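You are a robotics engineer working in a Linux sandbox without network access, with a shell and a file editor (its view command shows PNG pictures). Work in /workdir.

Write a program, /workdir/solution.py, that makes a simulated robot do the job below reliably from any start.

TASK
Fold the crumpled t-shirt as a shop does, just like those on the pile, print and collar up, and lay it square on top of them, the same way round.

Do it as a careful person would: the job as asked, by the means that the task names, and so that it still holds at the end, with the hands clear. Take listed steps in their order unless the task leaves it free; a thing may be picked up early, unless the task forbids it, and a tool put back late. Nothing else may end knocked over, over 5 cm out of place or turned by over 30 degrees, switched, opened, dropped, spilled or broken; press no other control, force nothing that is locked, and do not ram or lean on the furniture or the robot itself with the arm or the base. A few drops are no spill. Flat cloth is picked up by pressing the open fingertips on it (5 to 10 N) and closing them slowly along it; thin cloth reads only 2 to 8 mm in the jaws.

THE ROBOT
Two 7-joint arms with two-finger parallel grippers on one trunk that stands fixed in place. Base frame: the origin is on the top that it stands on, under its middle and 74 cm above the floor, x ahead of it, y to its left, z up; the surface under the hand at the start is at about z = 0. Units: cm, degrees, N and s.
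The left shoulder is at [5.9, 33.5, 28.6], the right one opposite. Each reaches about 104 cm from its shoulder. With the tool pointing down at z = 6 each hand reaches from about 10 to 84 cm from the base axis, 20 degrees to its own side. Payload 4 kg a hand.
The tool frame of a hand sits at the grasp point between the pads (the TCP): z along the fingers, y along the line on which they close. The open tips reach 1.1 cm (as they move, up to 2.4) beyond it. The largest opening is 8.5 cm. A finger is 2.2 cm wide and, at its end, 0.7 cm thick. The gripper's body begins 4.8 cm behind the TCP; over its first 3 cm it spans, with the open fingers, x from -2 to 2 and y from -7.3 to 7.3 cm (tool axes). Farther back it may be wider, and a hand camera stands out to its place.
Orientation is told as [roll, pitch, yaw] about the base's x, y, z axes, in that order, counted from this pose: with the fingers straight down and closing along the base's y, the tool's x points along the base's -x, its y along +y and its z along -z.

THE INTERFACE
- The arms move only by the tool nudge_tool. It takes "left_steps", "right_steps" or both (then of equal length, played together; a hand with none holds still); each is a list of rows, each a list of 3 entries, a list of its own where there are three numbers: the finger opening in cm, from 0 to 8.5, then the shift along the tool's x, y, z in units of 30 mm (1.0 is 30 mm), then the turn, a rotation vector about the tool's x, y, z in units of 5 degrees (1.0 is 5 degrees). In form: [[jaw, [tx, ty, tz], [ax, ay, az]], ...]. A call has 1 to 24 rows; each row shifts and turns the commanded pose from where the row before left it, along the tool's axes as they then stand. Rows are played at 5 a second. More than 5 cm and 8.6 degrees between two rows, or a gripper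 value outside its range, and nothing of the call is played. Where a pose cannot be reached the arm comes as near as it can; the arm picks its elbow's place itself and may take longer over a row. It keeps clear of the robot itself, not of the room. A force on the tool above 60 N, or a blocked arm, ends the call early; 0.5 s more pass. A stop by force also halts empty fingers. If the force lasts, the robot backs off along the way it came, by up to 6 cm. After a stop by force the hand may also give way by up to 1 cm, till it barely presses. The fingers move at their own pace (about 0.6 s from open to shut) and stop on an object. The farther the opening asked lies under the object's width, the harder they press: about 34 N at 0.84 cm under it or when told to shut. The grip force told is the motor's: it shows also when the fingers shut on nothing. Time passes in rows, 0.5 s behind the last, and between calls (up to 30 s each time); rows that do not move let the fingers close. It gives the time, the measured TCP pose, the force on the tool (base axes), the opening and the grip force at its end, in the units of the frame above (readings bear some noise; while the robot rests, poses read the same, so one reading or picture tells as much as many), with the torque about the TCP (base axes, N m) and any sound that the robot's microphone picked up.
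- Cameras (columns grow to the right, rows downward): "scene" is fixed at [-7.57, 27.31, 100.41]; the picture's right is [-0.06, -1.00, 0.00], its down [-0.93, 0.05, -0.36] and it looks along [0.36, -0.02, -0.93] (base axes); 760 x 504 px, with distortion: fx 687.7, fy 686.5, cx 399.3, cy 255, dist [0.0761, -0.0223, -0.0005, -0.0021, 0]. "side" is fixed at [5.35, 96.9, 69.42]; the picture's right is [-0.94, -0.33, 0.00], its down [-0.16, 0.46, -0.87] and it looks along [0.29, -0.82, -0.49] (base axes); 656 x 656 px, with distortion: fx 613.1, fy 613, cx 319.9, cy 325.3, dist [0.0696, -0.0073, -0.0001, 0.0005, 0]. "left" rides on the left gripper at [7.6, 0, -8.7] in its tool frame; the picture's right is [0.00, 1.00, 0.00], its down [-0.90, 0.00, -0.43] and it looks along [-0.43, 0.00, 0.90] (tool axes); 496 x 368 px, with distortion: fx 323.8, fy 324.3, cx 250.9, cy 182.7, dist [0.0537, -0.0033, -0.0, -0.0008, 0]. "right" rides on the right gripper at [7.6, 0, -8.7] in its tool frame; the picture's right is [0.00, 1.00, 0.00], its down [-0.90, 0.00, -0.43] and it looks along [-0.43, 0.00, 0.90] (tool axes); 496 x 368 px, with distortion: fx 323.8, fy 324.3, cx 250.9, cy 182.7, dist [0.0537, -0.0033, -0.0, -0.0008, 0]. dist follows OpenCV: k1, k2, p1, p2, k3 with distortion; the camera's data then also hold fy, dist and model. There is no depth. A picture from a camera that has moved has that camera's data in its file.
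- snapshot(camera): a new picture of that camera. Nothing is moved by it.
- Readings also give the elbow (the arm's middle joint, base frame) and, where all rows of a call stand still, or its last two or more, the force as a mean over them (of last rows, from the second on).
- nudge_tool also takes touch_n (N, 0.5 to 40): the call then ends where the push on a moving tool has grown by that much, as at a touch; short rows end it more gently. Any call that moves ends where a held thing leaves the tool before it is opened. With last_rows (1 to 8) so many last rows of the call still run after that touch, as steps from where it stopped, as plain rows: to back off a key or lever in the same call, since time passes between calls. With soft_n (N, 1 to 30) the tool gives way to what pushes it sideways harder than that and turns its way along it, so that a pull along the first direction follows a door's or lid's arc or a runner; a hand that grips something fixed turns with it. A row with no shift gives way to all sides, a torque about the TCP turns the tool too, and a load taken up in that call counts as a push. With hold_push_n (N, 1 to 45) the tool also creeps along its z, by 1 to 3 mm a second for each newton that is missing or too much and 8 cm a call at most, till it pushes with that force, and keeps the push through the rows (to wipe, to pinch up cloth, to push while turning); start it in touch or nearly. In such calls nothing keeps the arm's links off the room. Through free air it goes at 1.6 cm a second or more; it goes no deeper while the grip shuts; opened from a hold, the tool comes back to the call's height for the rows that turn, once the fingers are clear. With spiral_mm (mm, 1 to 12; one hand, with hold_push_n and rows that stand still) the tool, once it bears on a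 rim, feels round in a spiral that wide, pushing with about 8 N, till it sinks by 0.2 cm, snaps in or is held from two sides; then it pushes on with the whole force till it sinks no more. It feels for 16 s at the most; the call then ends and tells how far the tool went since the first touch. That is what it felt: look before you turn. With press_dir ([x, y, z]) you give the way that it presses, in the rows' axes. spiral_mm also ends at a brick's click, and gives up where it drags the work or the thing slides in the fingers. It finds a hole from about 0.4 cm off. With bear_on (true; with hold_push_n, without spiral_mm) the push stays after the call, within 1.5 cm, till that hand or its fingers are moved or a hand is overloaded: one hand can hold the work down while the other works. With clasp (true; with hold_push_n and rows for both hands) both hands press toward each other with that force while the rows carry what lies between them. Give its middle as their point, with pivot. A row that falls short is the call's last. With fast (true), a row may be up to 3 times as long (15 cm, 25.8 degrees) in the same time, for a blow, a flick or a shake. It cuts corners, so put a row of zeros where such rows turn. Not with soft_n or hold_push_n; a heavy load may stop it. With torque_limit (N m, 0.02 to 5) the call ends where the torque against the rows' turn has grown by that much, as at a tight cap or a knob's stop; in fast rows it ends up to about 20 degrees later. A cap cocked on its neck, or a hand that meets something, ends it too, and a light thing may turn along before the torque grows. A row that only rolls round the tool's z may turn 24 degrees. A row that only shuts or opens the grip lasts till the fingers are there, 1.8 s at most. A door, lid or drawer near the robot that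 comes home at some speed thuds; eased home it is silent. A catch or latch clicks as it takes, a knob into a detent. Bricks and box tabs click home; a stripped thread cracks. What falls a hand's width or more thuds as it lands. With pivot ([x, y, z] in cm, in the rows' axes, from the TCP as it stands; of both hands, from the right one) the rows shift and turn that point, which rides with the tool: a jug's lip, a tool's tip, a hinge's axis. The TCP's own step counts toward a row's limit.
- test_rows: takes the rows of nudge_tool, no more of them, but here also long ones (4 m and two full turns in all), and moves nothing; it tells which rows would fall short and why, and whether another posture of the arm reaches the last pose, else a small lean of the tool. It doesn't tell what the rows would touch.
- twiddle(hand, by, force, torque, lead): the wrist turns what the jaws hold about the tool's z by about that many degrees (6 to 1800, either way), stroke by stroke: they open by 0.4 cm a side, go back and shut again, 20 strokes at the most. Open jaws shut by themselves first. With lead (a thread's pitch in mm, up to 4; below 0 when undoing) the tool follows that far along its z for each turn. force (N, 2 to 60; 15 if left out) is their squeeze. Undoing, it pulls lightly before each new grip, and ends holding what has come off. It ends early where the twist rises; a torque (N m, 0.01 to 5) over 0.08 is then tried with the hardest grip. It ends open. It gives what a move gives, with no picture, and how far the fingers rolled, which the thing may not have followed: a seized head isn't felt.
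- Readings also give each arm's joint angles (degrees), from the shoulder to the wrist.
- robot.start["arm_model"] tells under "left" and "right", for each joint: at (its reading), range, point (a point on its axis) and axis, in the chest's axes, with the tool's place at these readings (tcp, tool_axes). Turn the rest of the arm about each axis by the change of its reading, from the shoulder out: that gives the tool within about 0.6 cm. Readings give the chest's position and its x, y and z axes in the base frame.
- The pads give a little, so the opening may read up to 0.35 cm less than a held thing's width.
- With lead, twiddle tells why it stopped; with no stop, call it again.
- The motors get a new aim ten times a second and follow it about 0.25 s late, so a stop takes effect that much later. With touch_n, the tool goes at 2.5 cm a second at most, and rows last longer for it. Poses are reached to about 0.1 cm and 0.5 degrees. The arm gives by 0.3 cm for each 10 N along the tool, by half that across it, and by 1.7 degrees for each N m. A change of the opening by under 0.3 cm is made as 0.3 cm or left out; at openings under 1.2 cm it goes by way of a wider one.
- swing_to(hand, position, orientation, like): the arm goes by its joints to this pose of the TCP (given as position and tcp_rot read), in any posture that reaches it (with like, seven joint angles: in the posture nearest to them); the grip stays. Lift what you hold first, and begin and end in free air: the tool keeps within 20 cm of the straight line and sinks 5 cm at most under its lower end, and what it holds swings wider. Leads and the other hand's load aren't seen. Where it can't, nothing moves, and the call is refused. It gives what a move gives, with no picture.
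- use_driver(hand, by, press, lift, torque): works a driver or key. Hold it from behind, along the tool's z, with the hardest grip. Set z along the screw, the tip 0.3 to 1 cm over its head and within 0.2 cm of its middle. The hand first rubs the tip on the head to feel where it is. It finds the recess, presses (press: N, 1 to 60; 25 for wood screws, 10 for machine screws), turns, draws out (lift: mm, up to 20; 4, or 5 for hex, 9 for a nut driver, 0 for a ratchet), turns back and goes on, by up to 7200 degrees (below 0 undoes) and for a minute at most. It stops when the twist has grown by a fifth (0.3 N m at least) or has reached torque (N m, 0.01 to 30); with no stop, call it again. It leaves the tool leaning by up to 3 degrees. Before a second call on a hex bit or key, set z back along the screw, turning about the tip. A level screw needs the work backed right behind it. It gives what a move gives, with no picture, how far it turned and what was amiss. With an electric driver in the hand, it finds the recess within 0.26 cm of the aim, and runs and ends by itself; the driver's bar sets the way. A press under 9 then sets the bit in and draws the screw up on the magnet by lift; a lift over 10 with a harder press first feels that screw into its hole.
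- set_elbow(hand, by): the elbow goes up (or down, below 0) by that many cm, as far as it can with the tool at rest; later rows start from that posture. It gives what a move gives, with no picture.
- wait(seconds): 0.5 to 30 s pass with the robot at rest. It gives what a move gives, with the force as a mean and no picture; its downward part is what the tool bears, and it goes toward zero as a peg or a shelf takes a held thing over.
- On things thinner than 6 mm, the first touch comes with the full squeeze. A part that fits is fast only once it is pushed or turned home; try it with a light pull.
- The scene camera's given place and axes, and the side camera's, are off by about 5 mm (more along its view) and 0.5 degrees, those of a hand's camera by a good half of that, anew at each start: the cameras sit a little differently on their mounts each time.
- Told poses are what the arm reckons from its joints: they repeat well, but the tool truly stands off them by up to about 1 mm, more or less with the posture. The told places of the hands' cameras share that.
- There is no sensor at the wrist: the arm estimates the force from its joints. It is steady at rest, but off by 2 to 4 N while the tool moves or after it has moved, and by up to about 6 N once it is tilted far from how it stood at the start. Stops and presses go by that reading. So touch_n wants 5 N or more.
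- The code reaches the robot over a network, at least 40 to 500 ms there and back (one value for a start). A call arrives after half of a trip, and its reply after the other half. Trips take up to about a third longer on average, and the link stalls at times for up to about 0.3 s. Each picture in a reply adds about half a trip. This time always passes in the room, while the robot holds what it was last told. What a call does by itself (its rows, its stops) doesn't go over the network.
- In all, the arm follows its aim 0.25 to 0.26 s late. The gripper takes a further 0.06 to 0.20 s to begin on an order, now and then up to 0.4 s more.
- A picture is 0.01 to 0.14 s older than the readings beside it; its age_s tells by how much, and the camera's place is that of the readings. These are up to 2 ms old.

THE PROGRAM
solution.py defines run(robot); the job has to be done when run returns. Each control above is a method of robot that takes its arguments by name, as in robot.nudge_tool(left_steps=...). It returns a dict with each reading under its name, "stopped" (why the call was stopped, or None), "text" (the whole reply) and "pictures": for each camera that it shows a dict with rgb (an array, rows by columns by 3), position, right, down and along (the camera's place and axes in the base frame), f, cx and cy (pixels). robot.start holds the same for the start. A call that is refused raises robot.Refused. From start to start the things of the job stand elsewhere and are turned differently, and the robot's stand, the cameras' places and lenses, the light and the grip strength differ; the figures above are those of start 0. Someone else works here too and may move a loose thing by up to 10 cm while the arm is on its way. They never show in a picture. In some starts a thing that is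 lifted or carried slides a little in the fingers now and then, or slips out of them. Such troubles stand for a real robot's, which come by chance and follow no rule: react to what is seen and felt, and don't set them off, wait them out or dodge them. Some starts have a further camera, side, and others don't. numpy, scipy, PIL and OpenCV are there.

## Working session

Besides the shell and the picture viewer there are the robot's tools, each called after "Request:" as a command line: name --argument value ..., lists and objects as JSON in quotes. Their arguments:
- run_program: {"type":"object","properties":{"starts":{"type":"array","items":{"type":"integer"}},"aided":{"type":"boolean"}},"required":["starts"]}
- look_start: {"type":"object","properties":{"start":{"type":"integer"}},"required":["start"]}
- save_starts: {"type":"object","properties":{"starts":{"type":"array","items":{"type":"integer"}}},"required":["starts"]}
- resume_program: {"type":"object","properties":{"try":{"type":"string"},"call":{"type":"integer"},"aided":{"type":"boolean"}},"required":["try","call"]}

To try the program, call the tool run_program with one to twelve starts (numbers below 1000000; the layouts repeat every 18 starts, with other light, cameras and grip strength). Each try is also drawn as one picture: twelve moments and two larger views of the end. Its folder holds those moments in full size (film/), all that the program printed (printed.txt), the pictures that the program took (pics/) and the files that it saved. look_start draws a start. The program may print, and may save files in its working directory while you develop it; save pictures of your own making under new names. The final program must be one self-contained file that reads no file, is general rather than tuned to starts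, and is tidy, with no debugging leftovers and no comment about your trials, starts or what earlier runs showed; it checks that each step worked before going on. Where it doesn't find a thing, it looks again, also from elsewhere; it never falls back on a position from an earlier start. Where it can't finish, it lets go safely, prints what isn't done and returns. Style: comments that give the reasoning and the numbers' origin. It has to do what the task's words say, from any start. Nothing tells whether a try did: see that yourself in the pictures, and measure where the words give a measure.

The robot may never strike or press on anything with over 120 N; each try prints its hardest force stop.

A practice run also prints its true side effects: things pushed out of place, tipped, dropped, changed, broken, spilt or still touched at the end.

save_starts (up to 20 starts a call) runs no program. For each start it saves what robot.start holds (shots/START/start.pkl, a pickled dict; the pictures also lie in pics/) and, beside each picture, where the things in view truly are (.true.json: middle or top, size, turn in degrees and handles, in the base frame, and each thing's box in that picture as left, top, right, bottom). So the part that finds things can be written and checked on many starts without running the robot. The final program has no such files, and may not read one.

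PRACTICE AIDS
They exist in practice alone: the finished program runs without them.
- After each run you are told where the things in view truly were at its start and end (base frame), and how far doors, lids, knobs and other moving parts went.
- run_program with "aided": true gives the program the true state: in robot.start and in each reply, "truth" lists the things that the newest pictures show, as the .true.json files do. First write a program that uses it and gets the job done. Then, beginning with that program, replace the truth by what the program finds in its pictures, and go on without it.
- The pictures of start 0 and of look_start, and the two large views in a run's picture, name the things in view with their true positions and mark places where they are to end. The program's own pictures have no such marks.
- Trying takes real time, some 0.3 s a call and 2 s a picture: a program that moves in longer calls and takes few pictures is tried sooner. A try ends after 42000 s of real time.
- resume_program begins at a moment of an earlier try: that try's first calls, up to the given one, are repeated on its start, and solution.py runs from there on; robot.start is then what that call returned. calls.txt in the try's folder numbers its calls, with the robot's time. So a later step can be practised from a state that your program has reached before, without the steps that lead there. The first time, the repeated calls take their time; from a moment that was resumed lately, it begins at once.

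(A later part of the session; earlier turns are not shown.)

View /workdir/view/a.png

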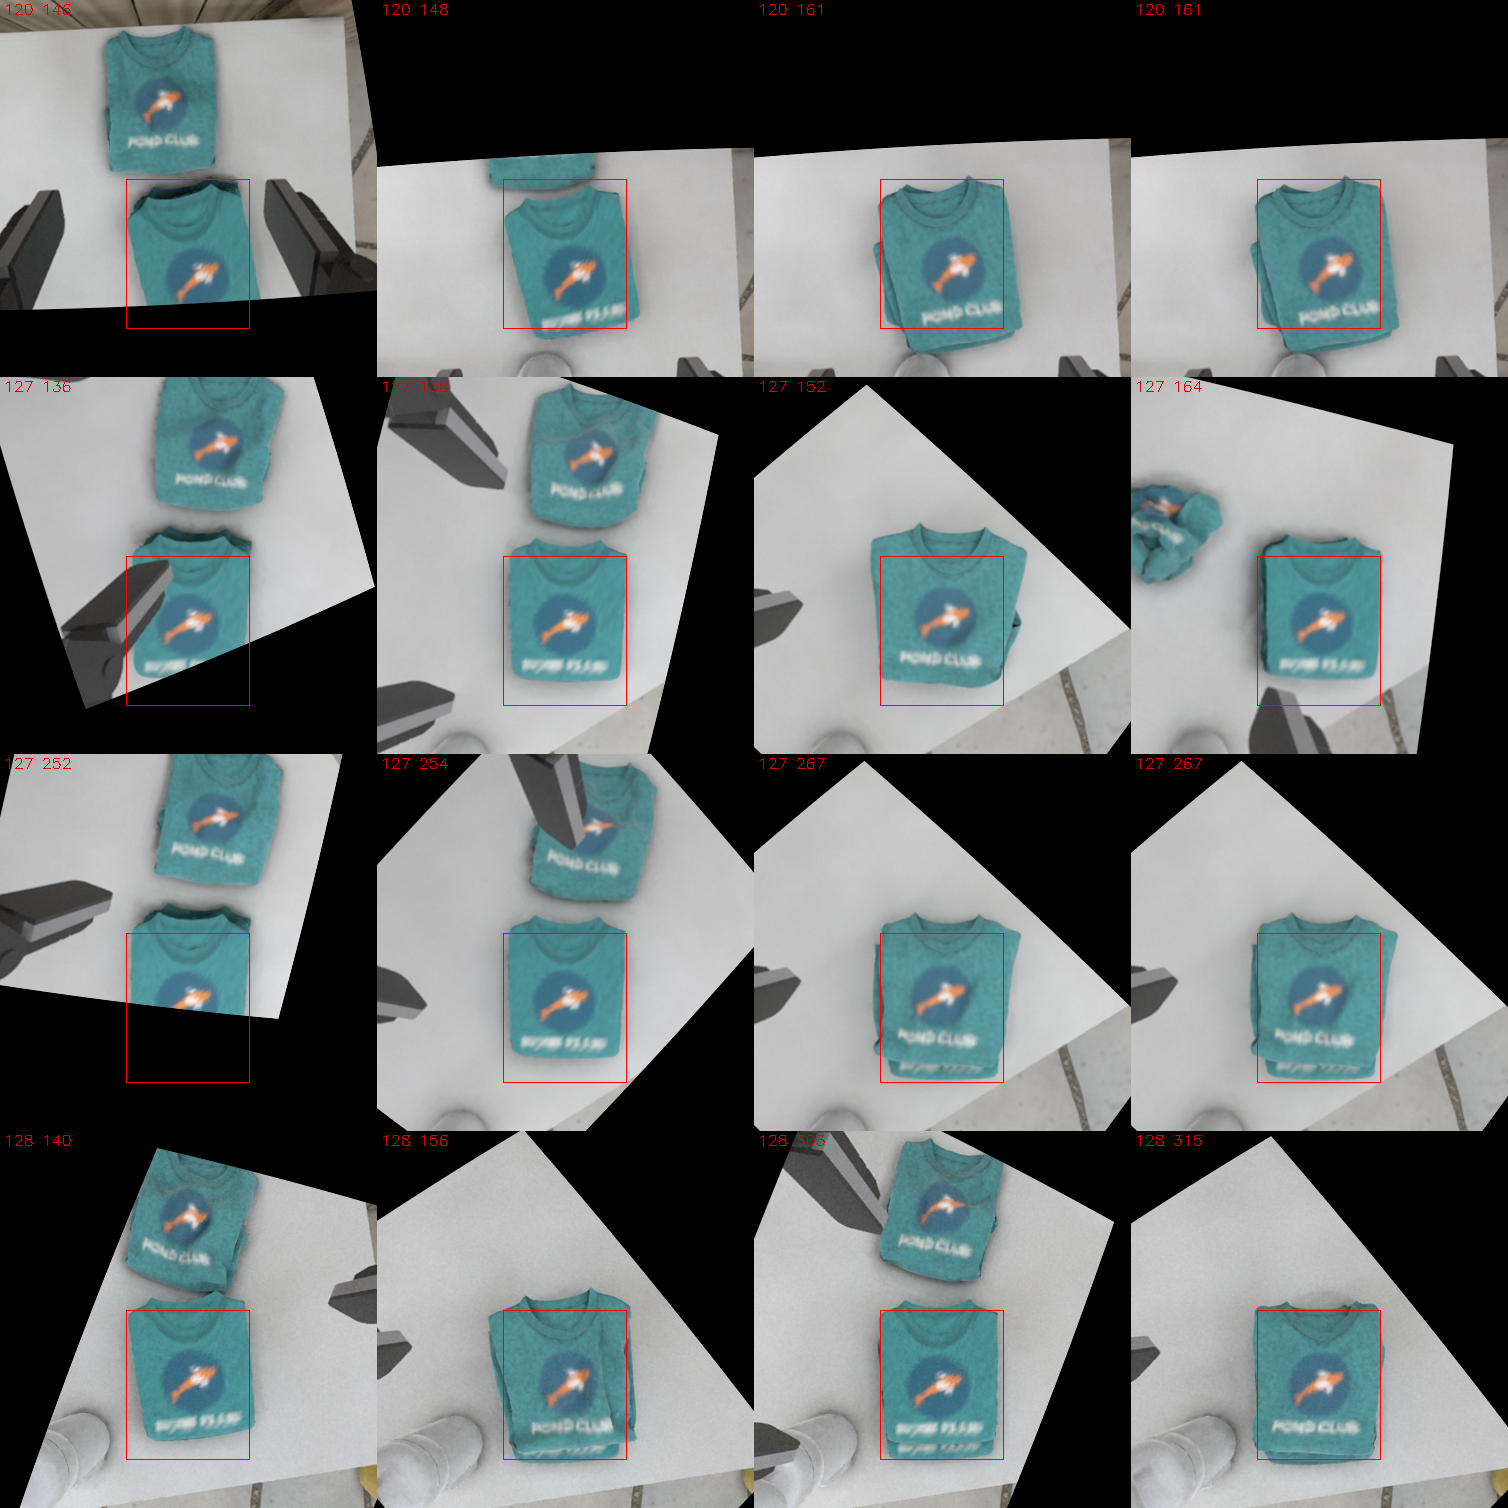

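```bash
cd /workdir; cat dev/b_room.py dev/c_plan.py
```

```text
# ---------------------------------------------------------------- the room

def cloth_pixels(rgb):
    """Teal and the print's blue. The table is grey and the wall brown, so neither lacks this much red."""
    r, g, b = np.moveaxis(cv2.GaussianBlur(np.asarray(rgb, np.float32), (0, 0), 0.7), -1, 0)
    return ((g + b) / 2 - r > 0.24 * np.maximum(g, b) + 3) & (b > 0.75 * g)


class Room:
    """The table top as a rectangle, and which of its sides have a wall, voted from every picture so far."""

    def __init__(self):
        self.chart = Chart((10, 0), 130, 1.0)
        self.seen, self.alike, self.joined, self.wood = np.zeros((4, self.chart.n, self.chart.n))
        # The robot stands on the table, so the strip that joins its three feet is table.
        self.feet = np.array([[x + dx, y + dy] for x, y in ((6, 33), (6, -33), (0, 0))
                              for dx, dy in ((3, 0), (-3, 0), (0, 3), (0, -3))], float)
        self.top = self.chart.fill(cv2.convexHull(self.feet.astype(np.float32))[:, 0])
        self.pile, self.ease, self.waiting = None, None, {h: drawn_in(self, h) for h in HANDS}
        self.shaded = np.linalg.norm(self.chart.cells()[:, :, None] - self.feet, axis=-1).min(-1) < 6

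    def add(self, cam):
        """Vote for the cells that are smooth and of the table's colour, and against the others."""
        rgb = cv2.GaussianBlur(cam['rgb'].astype(np.float32), (0, 0), 1.5) + 2
        light = np.log(rgb.mean(-1))
        rough = np.hypot(cv2.Sobel(light, -1, 1, 0), cv2.Sobel(light, -1, 0, 1)) / 8
        cloth = cloth_pixels(cam['rgb'])
        rgb, rough, free, cloth = self.chart.warp(cam, 0, rgb, cv2.dilate(rough, disc(1)), ~cam['hidden'], cloth)
        free = (free > 0.99) & ~grow(cloth > 0.2, 4) & ~self.shaded
        sample = free & self.top
        if sample.sum() < 40:
            return
        tint = np.log(np.maximum(rgb, 1) / np.median(rgb[sample], 0))
        light, warmth = tint.mean(-1), tint[..., 0] - tint[..., 2]
        alike = (abs(warmth) < 0.055) & (light > -0.35) & (light < 0.3) & (rough < 0.012)
        # Grey flagstones have the table's colour, but an edge always parts them from it.
        parts = ndimage.label(alike & free)[0]
        self.joined += np.isin(parts, parts[sample & alike])
        self.alike += free & alike
        self.seen += free
        self.wood += free * ((warmth > 0.13) & (light < -0.3))

    def fit(self):
        """The rectangle round the feet that gathers the most votes; unseen cells count slightly against."""
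        score = np.select([self.seen == 0, 2 * self.alike < self.seen, self.joined > 0], [-0.05, -8, 1], 0.3)
        best = max(self._fit_at(score, a) for a in range(0, 90, 3))
        _, self.angle, lo, hi = max(self._fit_at(score, best[1] + a) for a in np.arange(-2, 2.1, 0.5))
        self.axes, self.lo, self.hi = turn2(self.angle), np.array(lo), np.array(hi)
        self.corners = np.array([lo, (hi[0], lo[1]), hi, (lo[0], hi[1])]) @ self.axes.T
        self.top |= shrink(self.chart.fill(self.corners), 3) & (score > 0)
        self.sides = [(s * self.axes[:, k], s * bound[k]) for k in (0, 1) for s, bound in ((-1, lo), (1, hi))]
        cells = self.chart.cells()
        wood = []
        for i, (normal, offset) in enumerate(self.sides):
            k = 1 - i // 2
            beyond, along = cells @ normal - offset, cells @ self.axes[:, k]
            strip = (beyond > 2) & (beyond < 14) & (along > lo[k]) & (along < hi[k])
            wood.append((self.wood[strip].sum() + 30) / (self.seen[strip].sum() + 50))
        # The table is pushed up to the wall with its woodiest long side; a sign on that wall is flush with the
        # edge. Any other side that may have a wall beyond it gets 15 cm of air.
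        k = int(np.argmin(self.hi - self.lo))
        self.back = 2 * k + int(wood[2 * k + 1] > wood[2 * k])
        self.walls = [(normal, offset + (1 if i == self.back else 15)) for i, (normal, offset) in enumerate(self.sides)
                      if i == self.back or (wood[i] > 0.45 and i // 2 != k)]

    def _fit_at(self, score, angle):
        turned = Chart((0, 0), 130, 1.0, angle)
        total = cv2.integral(self.chart.read(score, turned.cells()).astype(np.float64))
        feet = turned.pixel(self.feet).astype(int)
        (u0, v0), (u1, v1) = feet.min(0), feet.max(0)
        a, b, c, d = u0, u1, v0, v1
        for _ in range(5):
            run = total[d] - total[c]
            a, b = np.argmin(run[:u0 + 1]), u1 + np.argmax(run[u1:])
            run = total[:, b] - total[:, a]
            c, d = np.argmin(run[:v0 + 1]), v1 + np.argmax(run[v1:])
        half = turned.n / 2
        return run[d] - run[c], angle, (a - half, c - half), (b - half, d - half)

    def clearance(self, balls):
        """How far balls [..., n, 4] keep from the walls, the table and the pile."""
        xy, z, r = balls[..., :2], balls[..., 2], balls[..., 3]
        gap = z - r + 1
        for normal, offset in self.walls:
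            gap = np.minimum(gap, offset - xy @ normal - r)
        if self.pile:
            outside = np.maximum(abs(self.pile.local(xy)) - self.pile.size / 2, 0)
            gap = np.minimum(gap, np.sqrt((outside ** 2).sum(-1) + np.maximum(z - self.pile.top, 0) ** 2) - r + 1)
        return gap.min(-1)

    def elbow_room(self, xy):
        """How far points on the table lie from the robot's feet, the pile and the wall; and from the open edges."""
        blocked = self.sides[self.back][1] + 5 - xy @ self.sides[self.back][0]  # the wall itself stands about 5 cm off
        for x, y, r in FEET:
            blocked = np.minimum(blocked, np.linalg.norm(xy - (x, y), axis=-1) - r)
        if self.pile:
            blocked = np.minimum(blocked, self.pile.distance(xy))
        # The fitted rectangle is about 1 cm shy of each true edge, whose blur votes against it.
        return blocked, np.min([offset + 1 - xy @ normal for normal, offset in self.sides], 0)


# ---------------------------------------------------------------- planning the arms

TIP = 2.3  # the nearly shut fingertips reach this far beyond the TCP; paths are told for that point
SELF_GAP = 1.5  # kept between the robot's own parts, beyond the balls that cover them
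APPROACH = 11  # the height from which the fingertips go straight down
LEAN_STEP = 9
LEANS = np.array([(x, y) for x in range(-63, 64, LEAN_STEP) for y in range(-63, 64, LEAN_STEP)
                  if np.hypot(x, y) < 68], float)
LEAN_CHANGE = np.linalg.norm(LEANS[:, None] - LEANS, axis=-1)
FIXED_PARTS = {h: np.vstack([MAST, column_balls(OTHER[h])]) for h in HANDS}


def leaned(yaw, lean):
    """Tool axes at this yaw, with the hand's body leaning from upright by the level vector `lean` (degrees)."""
    lean = np.asarray(lean, float)
    axis = np.stack([-lean[..., 1], lean[..., 0], 0 * lean[..., 0]], -1)
    tilt = Rotation.from_rotvec(axis.reshape(-1, 3), degrees=True).as_matrix().reshape(lean.shape[:-1] + (3, 3))
    return tilt @ tool(yaw)


def joints_for(hand, tip, R):
    return inverse(hand, tip - TIP * R[..., 2], R)


def slack(room, hand, q, other=None):
    """The least room (cm) that postures q leave to anything; 4 degrees to a joint's end count as 1 cm."""
    lost = np.isnan(q).any(-1)
    q = np.nan_to_num(q)
    balls = arm_balls(hand, q)
    gaps = [room.clearance(balls), gap_between(balls, FIXED_PARTS[hand]) - SELF_GAP,
            gap_between(balls[..., -len(HAND_BALLS):, :], column_balls(hand)) - SELF_GAP,
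            (JOINT_LIMIT - (8, 5, 0, 3, 70, 5, 14) - abs(q)).min(-1) / 4,
            (q[..., 3] - 26) / 5, (q[..., 5] - 14) / 4]  # a straight elbow or wrist is singular
    if other is not None:
        gaps.append(gap_between(balls, other) - SELF_GAP)
    return np.where(lost, -20, np.min(gaps, 0))


def real_slack(room, paths):
    """The least room left along the joint paths {hand: q} of both arms, once their elbows have drifted."""
    real = {h: drifted(h, q) if len(q) > 1 else q for h, q in paths.items()}
    balls = {h: arm_balls(h, q) for h, q in real.items()}
    gaps = [gap_between(*balls.values()) - 0.8]
    for h, q in real.items():
        gaps += [room.clearance(balls[h]), gap_between(balls[h], FIXED_PARTS[h]), (q[:, 5] - 4) / 4]
    return min(gap.min() for gap in gaps)


class Way:
    """How a pinched point is to be carried: the fingertips' points, and how far the cloth has turned at each.
    The jaws close along the bearing `closing`, give or take `play`, and may then twist the cloth by `give`;
    `wish` are the leans that suit the cloth best. With `ends_level`, both fingertips come down together.
    At the point with the index `pause`, the elbows are brought back to where they were planned."""

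    def __init__(self, tips, turns=0, closing=0, play=30, wish=0., give=35, ends_level=False, pause=None):
        self.tips, self.closing, self.play, self.give = np.asarray(tips, float), closing, play, give
        self.pause = pause
        self.turns, self.ends_level = np.broadcast_to(np.asarray(turns, float), len(self.tips)), ends_level
        self.wish = np.broadcast_to(wish, (len(self.tips), 2))

    def holds(self, room, hand):
        """The ways for this hand to pinch, best first: (cost, yaws, lean). Both fingertips must meet the
        table together, so the hand may lean only about the line on which they close."""
        off, side, pitch = np.array(list(itertools.product(np.linspace(-self.play, self.play, 1 + 2 * (self.play // 15)),
                                                           (90, -90), range(-48, 49, 8)))).T
        yaw = self.closing + side + off
        lean = heading(yaw).T * pitch[:, None]
        R = leaned(yaw, lean)
        room_left = np.minimum(*(slack(room, hand, joints_for(hand, self.tips[0] + z * UP, R)) for z in (0, APPROACH)))
        # The last joint is at mid range with the camera outward; it must not run into its end on the way.
        azimuth = np.unwrap(bearing((self.tips - SHOULDER[hand]).T), period=360)
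        wound = wrap(yaw - azimuth[0] - 180)[:, None] + self.turns - azimuth + azimuth[0]
        twist = np.clip(np.clip(wound, -140, 140) - wound, -self.give, self.give) * np.minimum(np.arange(len(azimuth)) / 3, 1)
        wound = abs(wound + twist).max(1)
        cost = (((lean - self.wish[0]) ** 2).sum(1) / 600 + (off / 40) ** 2 + np.maximum(1.5 - room_left, 0) ** 2
                + (np.maximum(wound - 120, 0) / 30) ** 2 + (abs(twist).max(1) / 30) ** 2)
        return [(cost[i], yaw[i] + self.turns + twist[i], lean[i])
                for i in np.argsort(cost) if room_left[i] > 0 and wound[i] < 160]


class Track:
    """A way with a hand on it: the tool's yaw and lean at each point."""

    def __init__(self, hand, way, yaws, lean):
        self.hand, self.way, self.tips, self.wish, self.yaws = hand, way, way.tips.copy(), way.wish, yaws
        self.leans = np.tile(lean, (len(self.tips), 1))

    def axes(self):
        return leaned(self.yaws, self.leans)

    def joints(self):
        return joints_for(self.hand, self.tips, self.axes())

    def balls(self):
        return arm_balls(self.hand, np.nan_to_num(self.joints()))

    def poses(self):
        return [(tip - TIP * R[:, 2], R) for tip, R in zip(self.tips, self.axes())]

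    def choose_leans(self, room, other):
        """Lean as little as reach and clearance allow: a shortest path over a grid of leans."""
        R = leaned(self.yaws[:, None], np.broadcast_to(LEANS, (len(self.tips),) + LEANS.shape))
        room_left = slack(room, self.hand, joints_for(self.hand, self.tips[:, None], R), other[:, None])
        cost = (((LEANS - self.wish[:, None]) ** 2).sum(-1) / 900
                + 3 * np.maximum(1.2 - room_left, 0) ** 2 + 30 * (room_left < 0))
        cost[-1] += self.way.ends_level * (LEANS @ heading(self.yaws[-1] + 90) / 3) ** 2
        change = np.where(LEAN_CHANGE < 2.3 * LEAN_STEP, (LEAN_CHANGE / 14) ** 2, 1e4)
        total, back = (np.linalg.norm(LEANS - self.leans[0], axis=-1) / 8) ** 2 + cost[1], []
        for row in cost[2:]:
            ways = total[:, None] + change
            back.append(ways.argmin(0))
            total = ways.min(0) + row
        nodes = [int(total.argmin())]
        for step in back[::-1]:
            nodes.append(step[nodes[-1]])
        self.leans[1:] = LEANS[nodes[::-1]]


class Carry:
    """Tracks that are played together, with the resting posture of a hand that has none.
    Unless the cloth is `held` already, the hands first come down on it from above."""

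    def __init__(self, room, tracks, held=False):
        self.room, self.tracks, self.hands, self.rest = room, tracks, [t.hand for t in tracks], {}
        for t in tracks:
            t.choose_leans(room, np.full((len(t.tips), 1, 4), (0, 0, -99, 1)))
        if len(tracks) == 1:
            idle, t = OTHER[tracks[0].hand], tracks[0]
            cloth = np.array([[x, y, z, 8] for x, y, top in t.tips for z in (0, top / 2)])
            self.rest[idle] = parking(room, idle, np.vstack([t.balls()[::2, 5::2].reshape(-1, 4), cloth]))
        for t in (tracks + tracks[::-1][1:]):
            if self.least_slack() > 1.2:
                break
            t.choose_leans(room, self.beside(t))
        self.slack = self.least_slack() if held else min(self.least_slack(), self.choose_approach())
        if self.slack > 0:
            paths = {t.hand: t.joints() if held else np.vstack([self.approach[t.hand], t.joints()]) for t in tracks}
            pause, rest = tracks[0].way.pause, {h: q[None] for h, q in self.rest.items()}
            for part in (slice(pause + 2), slice(pause + 1, None)) if pause else (slice(None),):
                self.slack = min(self.slack, real_slack(room, rest | {h: q[part] for h, q in paths.items()}))
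        self.strain = sum(((t.leans - t.wish)[[0, -1]] ** 2).sum() / 600 + ((t.leans - t.wish) ** 2).sum(1).mean() / 900
                          for t in tracks) + max(1.2 - self.slack, 0) ** 2

    def beside(self, track):
        other = OTHER[track.hand]
        if other in self.rest:
            return np.tile(arm_balls(other, self.rest[other]), (len(track.tips), 1, 1))
        return next(t.balls() for t in self.tracks if t.hand == other)

    def least_slack(self):
        # A jump of a wrist joint means that it would have to turn through its end.
        return min(-20 if abs(np.diff(t.joints(), axis=0)).max() > 100 else
                   slack(self.room, t.hand, t.joints(), self.beside(t)).min() for t in self.tracks)

    def choose_approach(self):
        """The postures from which the hands go down to pinch: two hands start a little apart, so that the
        second can swing in beside the first. Returns the room that they leave."""
        middle, options = np.mean([t.tips[0] for t in self.tracks], 0), []
        for spread in (0, 2, 4):
            q = {t.hand: joints_for(t.hand, t.tips[0] + APPROACH * UP + spread * unit(t.tips[0] - middle), t.axes()[0])
                 for t in self.tracks} | self.rest
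            balls = {h: arm_balls(h, np.nan_to_num(q[h])) for h in HANDS}
            room_left = min(slack(self.room, h, q[h], balls[OTHER[h]]) for h in self.hands)
            options.append((min(room_left, 1) + min(gap_between(*balls.values()), 7) / 10 - spread / 100, room_left, q))
        _, room_left, self.approach = max(options, key=lambda o: o[0])
        return room_left

    def paths(self, first, end=None):
        return {t.hand: t.poses()[first:end] for t in self.tracks}


def plan_carry(room, ways, orders=None, tries=3):
    """The best Carry along these ways (one or two), or None."""
    options = []
    for hands in orders or itertools.permutations(HANDS, len(ways)):
        holds = [way.holds(room, hand)[:18] for hand, way in zip(hands, ways)]
        if not all(holds):
            continue
        apart = np.full([len(some) for some in holds], 9.)
        for height in (0, APPROACH) if len(ways) > 1 else ():
            spread = unit(ways[0].tips[0] - ways[1].tips[0]) * 2 * (height > 0)
            first, second = (np.array([arm_balls(hand, np.nan_to_num(joints_for(
                hand, way.tips[0] + height * UP + sign * spread, leaned(yaws[0], lean)))) for _, yaws, lean in some])
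                for hand, way, some, sign in zip(hands, ways, holds, (1, -1)))
            apart = np.minimum(apart, gap_between(first[:, None], second) - SELF_GAP)
        for pick in np.argwhere(apart > 0):
            chosen = [some[i] for some, i in zip(holds, pick)]
            options.append((sum(c[0] for c in chosen) + max(1.5 - apart[tuple(pick)], 0) ** 2, hands, chosen))
    best, tried = None, []
    for cost, hands, chosen in sorted(options, key=lambda o: o[0]):
        yaws = np.array([c[1][0] for c in chosen])
        if any(hands == h and abs(wrap(yaws - y)).max() < 40 for h, y in tried):
            continue
        tried.append((hands, yaws))
        carry = Carry(room, [Track(h, way, *hold[1:]) for h, way, hold in zip(hands, ways, chosen)])
        carry.strain += cost / 3
        if carry.slack > 0 and (best is None or carry.strain < best.strain):
            best = carry
        if len(tried) >= tries or (best and best.strain < 2):
            break
    return best


def route(room, hand, start, goal, other):
    """Joint waypoints from start to goal, clear of everything and above the cloth; None if there are none."""
    ends = np.array([start, goal], float)
    least = min(0.5, slack(room, hand, ends, other).min() - 0.3)
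    floor = min(11, (arm_balls(hand, ends)[..., 2] - arm_balls(hand, ends)[..., 3]).min() - 1)

    def free(a, b):
        q = np.linspace(a, b, 3 + int(abs(b - a)[:4].max() / 4 + abs(b - a)[4:].max() / 15))
        balls = arm_balls(hand, q)
        return slack(room, hand, q, other).min() >= least and (balls[..., 2] - balls[..., 3]).min() >= floor

    # Detours lead through postures with the arm drawn in or raised. The shortest way is tried,
    # and a blocked piece of it struck off, till one is free.
    bends = ((-12, 100, 92), (-25, 125, 80), (-8, 78, 108), (10, 95, 75), (-30, 100, 108), (5, 125, 50), (-38, 135, 75))
    vias = np.array([[b, lean, 0, bend, 0, wrist, ends[:, 6].mean()]
                     for b in range(-160, 161, 20) for lean, bend, wrist in bends])
    nodes = np.vstack([ends, vias[slack(room, hand, vias, other) > 0.5]])
    apart = abs(nodes[:, None] - nodes) @ (1, 1, .5, .7, .2, .3, .1)
    length, tested = apart + 25, set()
    length[2:, 2:][apart[2:, 2:] > 110] = np.inf
    for _ in range(150):
        before = dijkstra(length, indices=1, return_predecessors=True)[1]
        if before[0] < 0:
            break
        way = [0]
        while way[-1] != 1:
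            way.append(before[way[-1]])
        for a, b in zip(way, way[1:]):
            if (a, b) not in tested and not free(nodes[a], nodes[b]):
                length[a, b] = length[b, a] = np.inf
                break
            tested.add((a, b))
        else:
            return list(nodes[way[1:]])
    return None


def drawn_in(room, hand, start=None):
    """The postures in which an arm can wait; with `start`, those that the wall does not cut off from there."""
    q = np.array([[b, lean, 0, bend, 0, 180 - lean - bend, 0] for b in range(-130, 131, 10)
                  for lean, bend in ((-10, 100), (-20, 122))], float)
    if start is None:
        return q
    reached = [p for p in q[slack(room, hand, q) > 0.5] if route(room, hand, start, p, None)]
    return np.array(reached) if reached else q


def parking(room, hand, away_from):
    """The drawn-in posture that keeps the arm farthest from these balls."""
    q = room.waiting[hand]
    apart = gap_between(arm_balls(hand, q)[:, 5:], away_from)
    score = np.minimum(apart, 28) - 10 * np.maximum(1.5 - slack(room, hand, q), 0) - abs(q[:, 0]) / 40
    return q[score.argmax()]
```

```bash
cd /workdir; cat dev/d_arms.py; cat dev/x4.py; cat build.sh final.sh; cat mkres.py; ls dev
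```

```text
# ---------------------------------------------------------------- moving the arms

class Arms:
    """The robot's calls in base-frame terms."""

    def __init__(self, robot, room):
        self.robot, self.room, self.state = robot, room, robot.start
        self.jaw = {h: 8.5 for h in HANDS}

    def pose(self, hand):
        roll, pitch, yaw = self.state[hand + '_tcp_rot']
        return np.array(self.state[hand + '_position'], float), tool(yaw, pitch, roll)

    def tip(self, hand):
        p, R = self.pose(hand)
        return p + TIP * R[:, 2]

    def stance(self, hand):
        """The tool's yaw and lean, as `leaned` takes them."""
        R = self.pose(hand)[1]
        lean = unit(-R[:2, 2]) * np.degrees(np.arccos(min(1, -R[2, 2])))
        return told_angles((leaned(0, lean) @ TOOL_DOWN).T @ R)[2], lean

    def joints(self, hand):
        return np.array(self.state[hand + '_joint angles'], float)

    def drift(self, hand):
        """How far the elbow is from its place above the line from shoulder to wrist."""
        planned = inverse(hand, *self.pose(hand))
        return np.nan_to_num(np.linalg.norm(forward(hand, planned)[0] - forward(hand, self.joints(hand))[0]))

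    def gap(self, hand):
        return self.state[hand + '_finger_gap']

    def mark(self, name, cam):
        return dict(cam, rgb=balanced(cam['rgb']), hidden=hidden_by_robot(cam, name, {h: self.joints(h) for h in HANDS}))

    def picture(self, name):
        return self.mark(name, self.robot.snapshot(camera=name)['pictures'][name])

    def _send(self, rows, **options):
        self.state = self.robot.nudge_tool(**{h + '_steps': r for h, r in rows.items()}, **options)

    def play(self, paths, stride=4.8, **options):
        """Run the hands through lists of poses; True if they arrived. A row that falls short ends its call,
        so the rest is sent again from there, without the pose that was out of reach."""
        goals = list(zip(*paths.values()))
        while goals:
            here = {h: self.pose(h) for h in paths}
            rows, leg_of_row = {h: [] for h in paths}, []
            for leg, goal in enumerate(goals):
                steps = {h: (p - here[h][0], turn_between(here[h][1], R)) for h, (p, R) in zip(paths, goal)}
                n = max(1 + int(max(np.linalg.norm(d) / stride, np.linalg.norm(w) / 8.3)) for d, w in steps.values())
                for (h, (d, w)), pose in zip(steps.items(), goal):
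                    for i in range(n):
                        R = here[h][1] @ Rotation.from_rotvec(w * i / n, degrees=True).as_matrix()
                        rows[h].append([float(self.jaw[h]), (R.T @ d / n / 3).tolist(), (w / n / 5).tolist()])
                    here[h] = pose
                leg_of_row += [leg] * n
            self._send({h: r[:24] for h, r in rows.items()}, **options)
            if self.state['stopped']:
                return False
            short = re.search(r'as far as the arm can: row (\d+)', self.state['text'])
            if short:
                goals = goals[leg_of_row[int(short[1]) - 1] + 1:]
            else:
                goals = goals[leg_of_row[24]:] if len(leg_of_row) > 24 else []
        return all(np.linalg.norm(self.pose(h)[0] - path[-1][0]) < 3 for h, path in paths.items())

    def must_play(self, paths, **options):
        """Like play, but only the cloth's slipping out may end the move early."""
        if not self.play(paths, **options) and 'left the tool' not in (self.state['stopped'] or ''):
            raise Trouble('an arm did not get along its way: %s' % (self.state['stopped'] or 'out of reach'))

    def work_jaws(self, openings, **options):
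        self._send({h: [[float(w), [0, 0, 0], [0, 0, 0]] for w in ws] for h, ws in openings.items()}, **options)
        self.jaw.update({h: ws[-1] for h, ws in openings.items()})

    def settle(self, hand):
        """Brings a drifted elbow back. The tool strays by about 1.5 cm during a swing that moves it by 10."""
        (p, R), drift = self.pose(hand), self.drift(hand)
        for q in np.linspace(self.joints(hand), inverse(hand, p, R), 1 + round(drift / 10 + 0.4))[1:]:
            try:
                self.state = self.robot.swing_to(hand=hand, position=p.tolist(), orientation=told_angles(R).tolist(),
                                                 like=q.tolist())
            except self.robot.Refused:
                return

    def _swing(self, hand, goal):
        """By the joints, in pieces whose bow stays well within the 20 cm that swing_to allows."""
        start = self.joints(hand)
        pieces = 1 + int(abs(goal - start)[0] * 0.011)
        for q in np.linspace(start, goal, pieces + 1)[1:]:
            _, wrist, R = forward(hand, q)
            p = wrist + WRIST_TO_TCP * R[:, 2]
            try:
                self.state = self.robot.swing_to(hand=hand, position=p.tolist(), orientation=told_angles(R).tolist(),
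                                                 like=q.tolist())
            except self.robot.Refused:
                _, wrists, axes = forward(hand, np.linspace(self.joints(hand), q, 12)[1:])
                self.play({hand: list(zip(wrists + WRIST_TO_TCP * axes[..., 2], axes))})
            if np.linalg.norm(self.pose(hand)[0] - p) > 2:
                raise Trouble('the %s arm did not get to where it was sent' % hand)

    def find_ways(self, goals, making_way=True):
        """Moves [(hand, waypoints)] that bring the arms to these postures, one making way if need be."""
        orders = [[(h, goals[h]) for h in order] for order in itertools.permutations(goals)]
        for h in HANDS if making_way else ():
            passing = np.vstack([arm_balls(OTHER[h], q) for q in
                                 np.linspace(self.joints(OTHER[h]), goals.get(OTHER[h], self.joints(OTHER[h])), 4)])
            orders.append([(h, parking(self.room, h, passing))] + [(k, goals[k]) for k in (OTHER[h], h) if k in goals])
        for order in orders:
            now, moves = {h: self.joints(h) for h in HANDS}, []
            for hand, goal in order:
                way = route(self.room, hand, now[hand], goal, arm_balls(OTHER[hand], now[OTHER[hand]]))
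                if way is None or slack(self.room, hand, goal, arm_balls(OTHER[hand], now[OTHER[hand]])) < -0.5:
                    break
                moves.append((hand, way))
                now[hand] = goal
            else:
                return moves
        return None

    def travel(self, goals):
        moves = self.find_ways(goals)
        if moves is None:
            raise Trouble('no free way for the arms')
        for hand, way in moves:
            for q in way:
                if abs(q - self.joints(hand)).max() > 3:
                    self._swing(hand, q)


def note(*a): print(*a)
_n = [0]
_look = Job.look
_PILES = {0: (20, -14), 1: (36, -45), 2: (16, -53), 3: (29, -36), 4: (18, -52), 5: (28, -26), 6: (28, -33), 7: (28, -14), 8: (41, -28), 9: (27, -42), 10: (36, -43), 11: (52, -43), 12: (26, -39), 13: (38, -44), 14: (1, 52), 15: (16, -60), 16: (38, -35), 17: (26, -15)}
_COLLARS = {}
def _once(owner, name, value):
    old = getattr(owner, name) if owner else globals()[name]
    def put(f): setattr(owner, name, f) if owner else globals().__setitem__(name, f)
    def forced(*a):
        real = old(*a); _once.calls += 1
        if _once.calls >= (2 if owner else 1): put(old)
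        print('FORCED instead of', real); return value
    _once.calls = 0; put(forced)
def _logged(self, points):
    shirt = _look(self, points)
    if _n[0] == 0:
        layout = min(_PILES, key=lambda k: np.linalg.norm(self.room.pile.centre - _PILES[k])); print('LAYOUT', layout)
        flag = FLAGS.get(layout)
        if flag == 'one': Job.CLIMBS = (OneHandClimb,)
        if flag == 'refold': _once(Packet, 'fault', 'forced')
        if flag == 'redo': _once(None, 'fault_on_pile', 'forced')
    t = [t for t in self.arms.robot.truth or [] if 'neck' in t]
    print('SEE', _n[0], 'area %.0f blue %.0f' % (shirt.area, shirt.blue.sum() / 16), t and [t[0][k] for k in ('lies_open', 'own_corners', 'neck', 'top_z')]); _n[0] += 1
    return shirt
Job.look = _logged
pass
FLAGS = {}
_job = run
def run(robot):
    _job(robot)
    print('SEE end', robot.truth)
#!/bin/bash
cd /workdir; cat dev/[a-h]_*.py "$@" dev/harness.py > solution.py; python3 -c "import ast;ast.parse(open('solution.py').read())"
#!/bin/bash
# builds the final solution.py: no harness, no debugging lines
cd /workdir
python3 - <<'PY'
import glob,re,ast
s=''.join(open(f).read() for f in sorted(glob.glob('dev/[a-h]_*.py')))
s=''.join(l for l in s.splitlines(True) if not l.rstrip().endswith('#DBG'))
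s=re.sub(r'\n{4,}','\n\n\n',s)
ast.parse(s); assert 'note(' not in s and 'DBG' not in s
open('solution.py','w').write(s); print(len(s.splitlines()),'lines; longest',max(map(len,s.splitlines())))
PY
from dv import *
import sys
run,s=sys.argv[1],int(sys.argv[2]); room=Room()
for c in list(startcams(s).values())+[loadcam(f) for f in sorted(glob.glob(f'runs/{run}_start{s}/cam*.pkl'))]: room.add(c); room.fit()
t=max([t for t in truth_of(s) if 'folded' in t['name']],key=lambda t:t['centre'][2])
D={k:getattr(room,k) for k in('angle','axes','lo','hi','corners','sides','back','walls')}
open('dev/r_state.py','w').write('''

from numpy import array
ROOM=%r
def note(*a): print(*a)
_n = [0]
def tr(arms): return [t for t in arms.robot.truth or [] if 'neck' in t]
def look(arms, points, z=0.5, **options):
    shirt = see_shirt(arms, points, z, **options); t = tr(arms)
    print('SEE', _n[0], 'area %%.0f blue %%.0f' %% (shirt.area, shirt.blue.sum() / 16), t and [t[0][k] for k in ('lies_open', 'own_corners', 'neck', 'top_z')]); _n[0] += 1
    return shirt
def resumed(robot):
    Room.add=lambda s,c:None; Room.fit=lambda s:None
    room=Room(); room.__dict__.update(ROOM); room.pile=Pile(np.array(%r)-2.25*heading(%r),%r,6.2)
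    pics={h:robot.snapshot(camera=h)['pictures'][h] for h in HANDS}
    robot.start=dict(robot.start,pictures=pics); arms=Arms(robot,room)
    arms.state=robot.wait(seconds=0.5); arms.jaw={h:min(8.5,round(arms.gap(h),1)) if arms.gap(h)>1.2 else 0 for h in HANDS}
    room.ease=Ease(room)
    return room,arms
'''%(D,t['centre'][:2],t['yaw']+90,t['yaw']+90))
a_base.py
b_room.py
c_plan.py
d_arms.py
e_eyes.py
f_find.py
g_cloth.py
g_packet.py
h_job.py
harness.py
lib0.py
r_state.py
x1.py
x2.py
x3.py
x4.py
x5.py
y1.py
y2.py
y3.py
y4.py
y5.py
y6.py
y_lib.py
```

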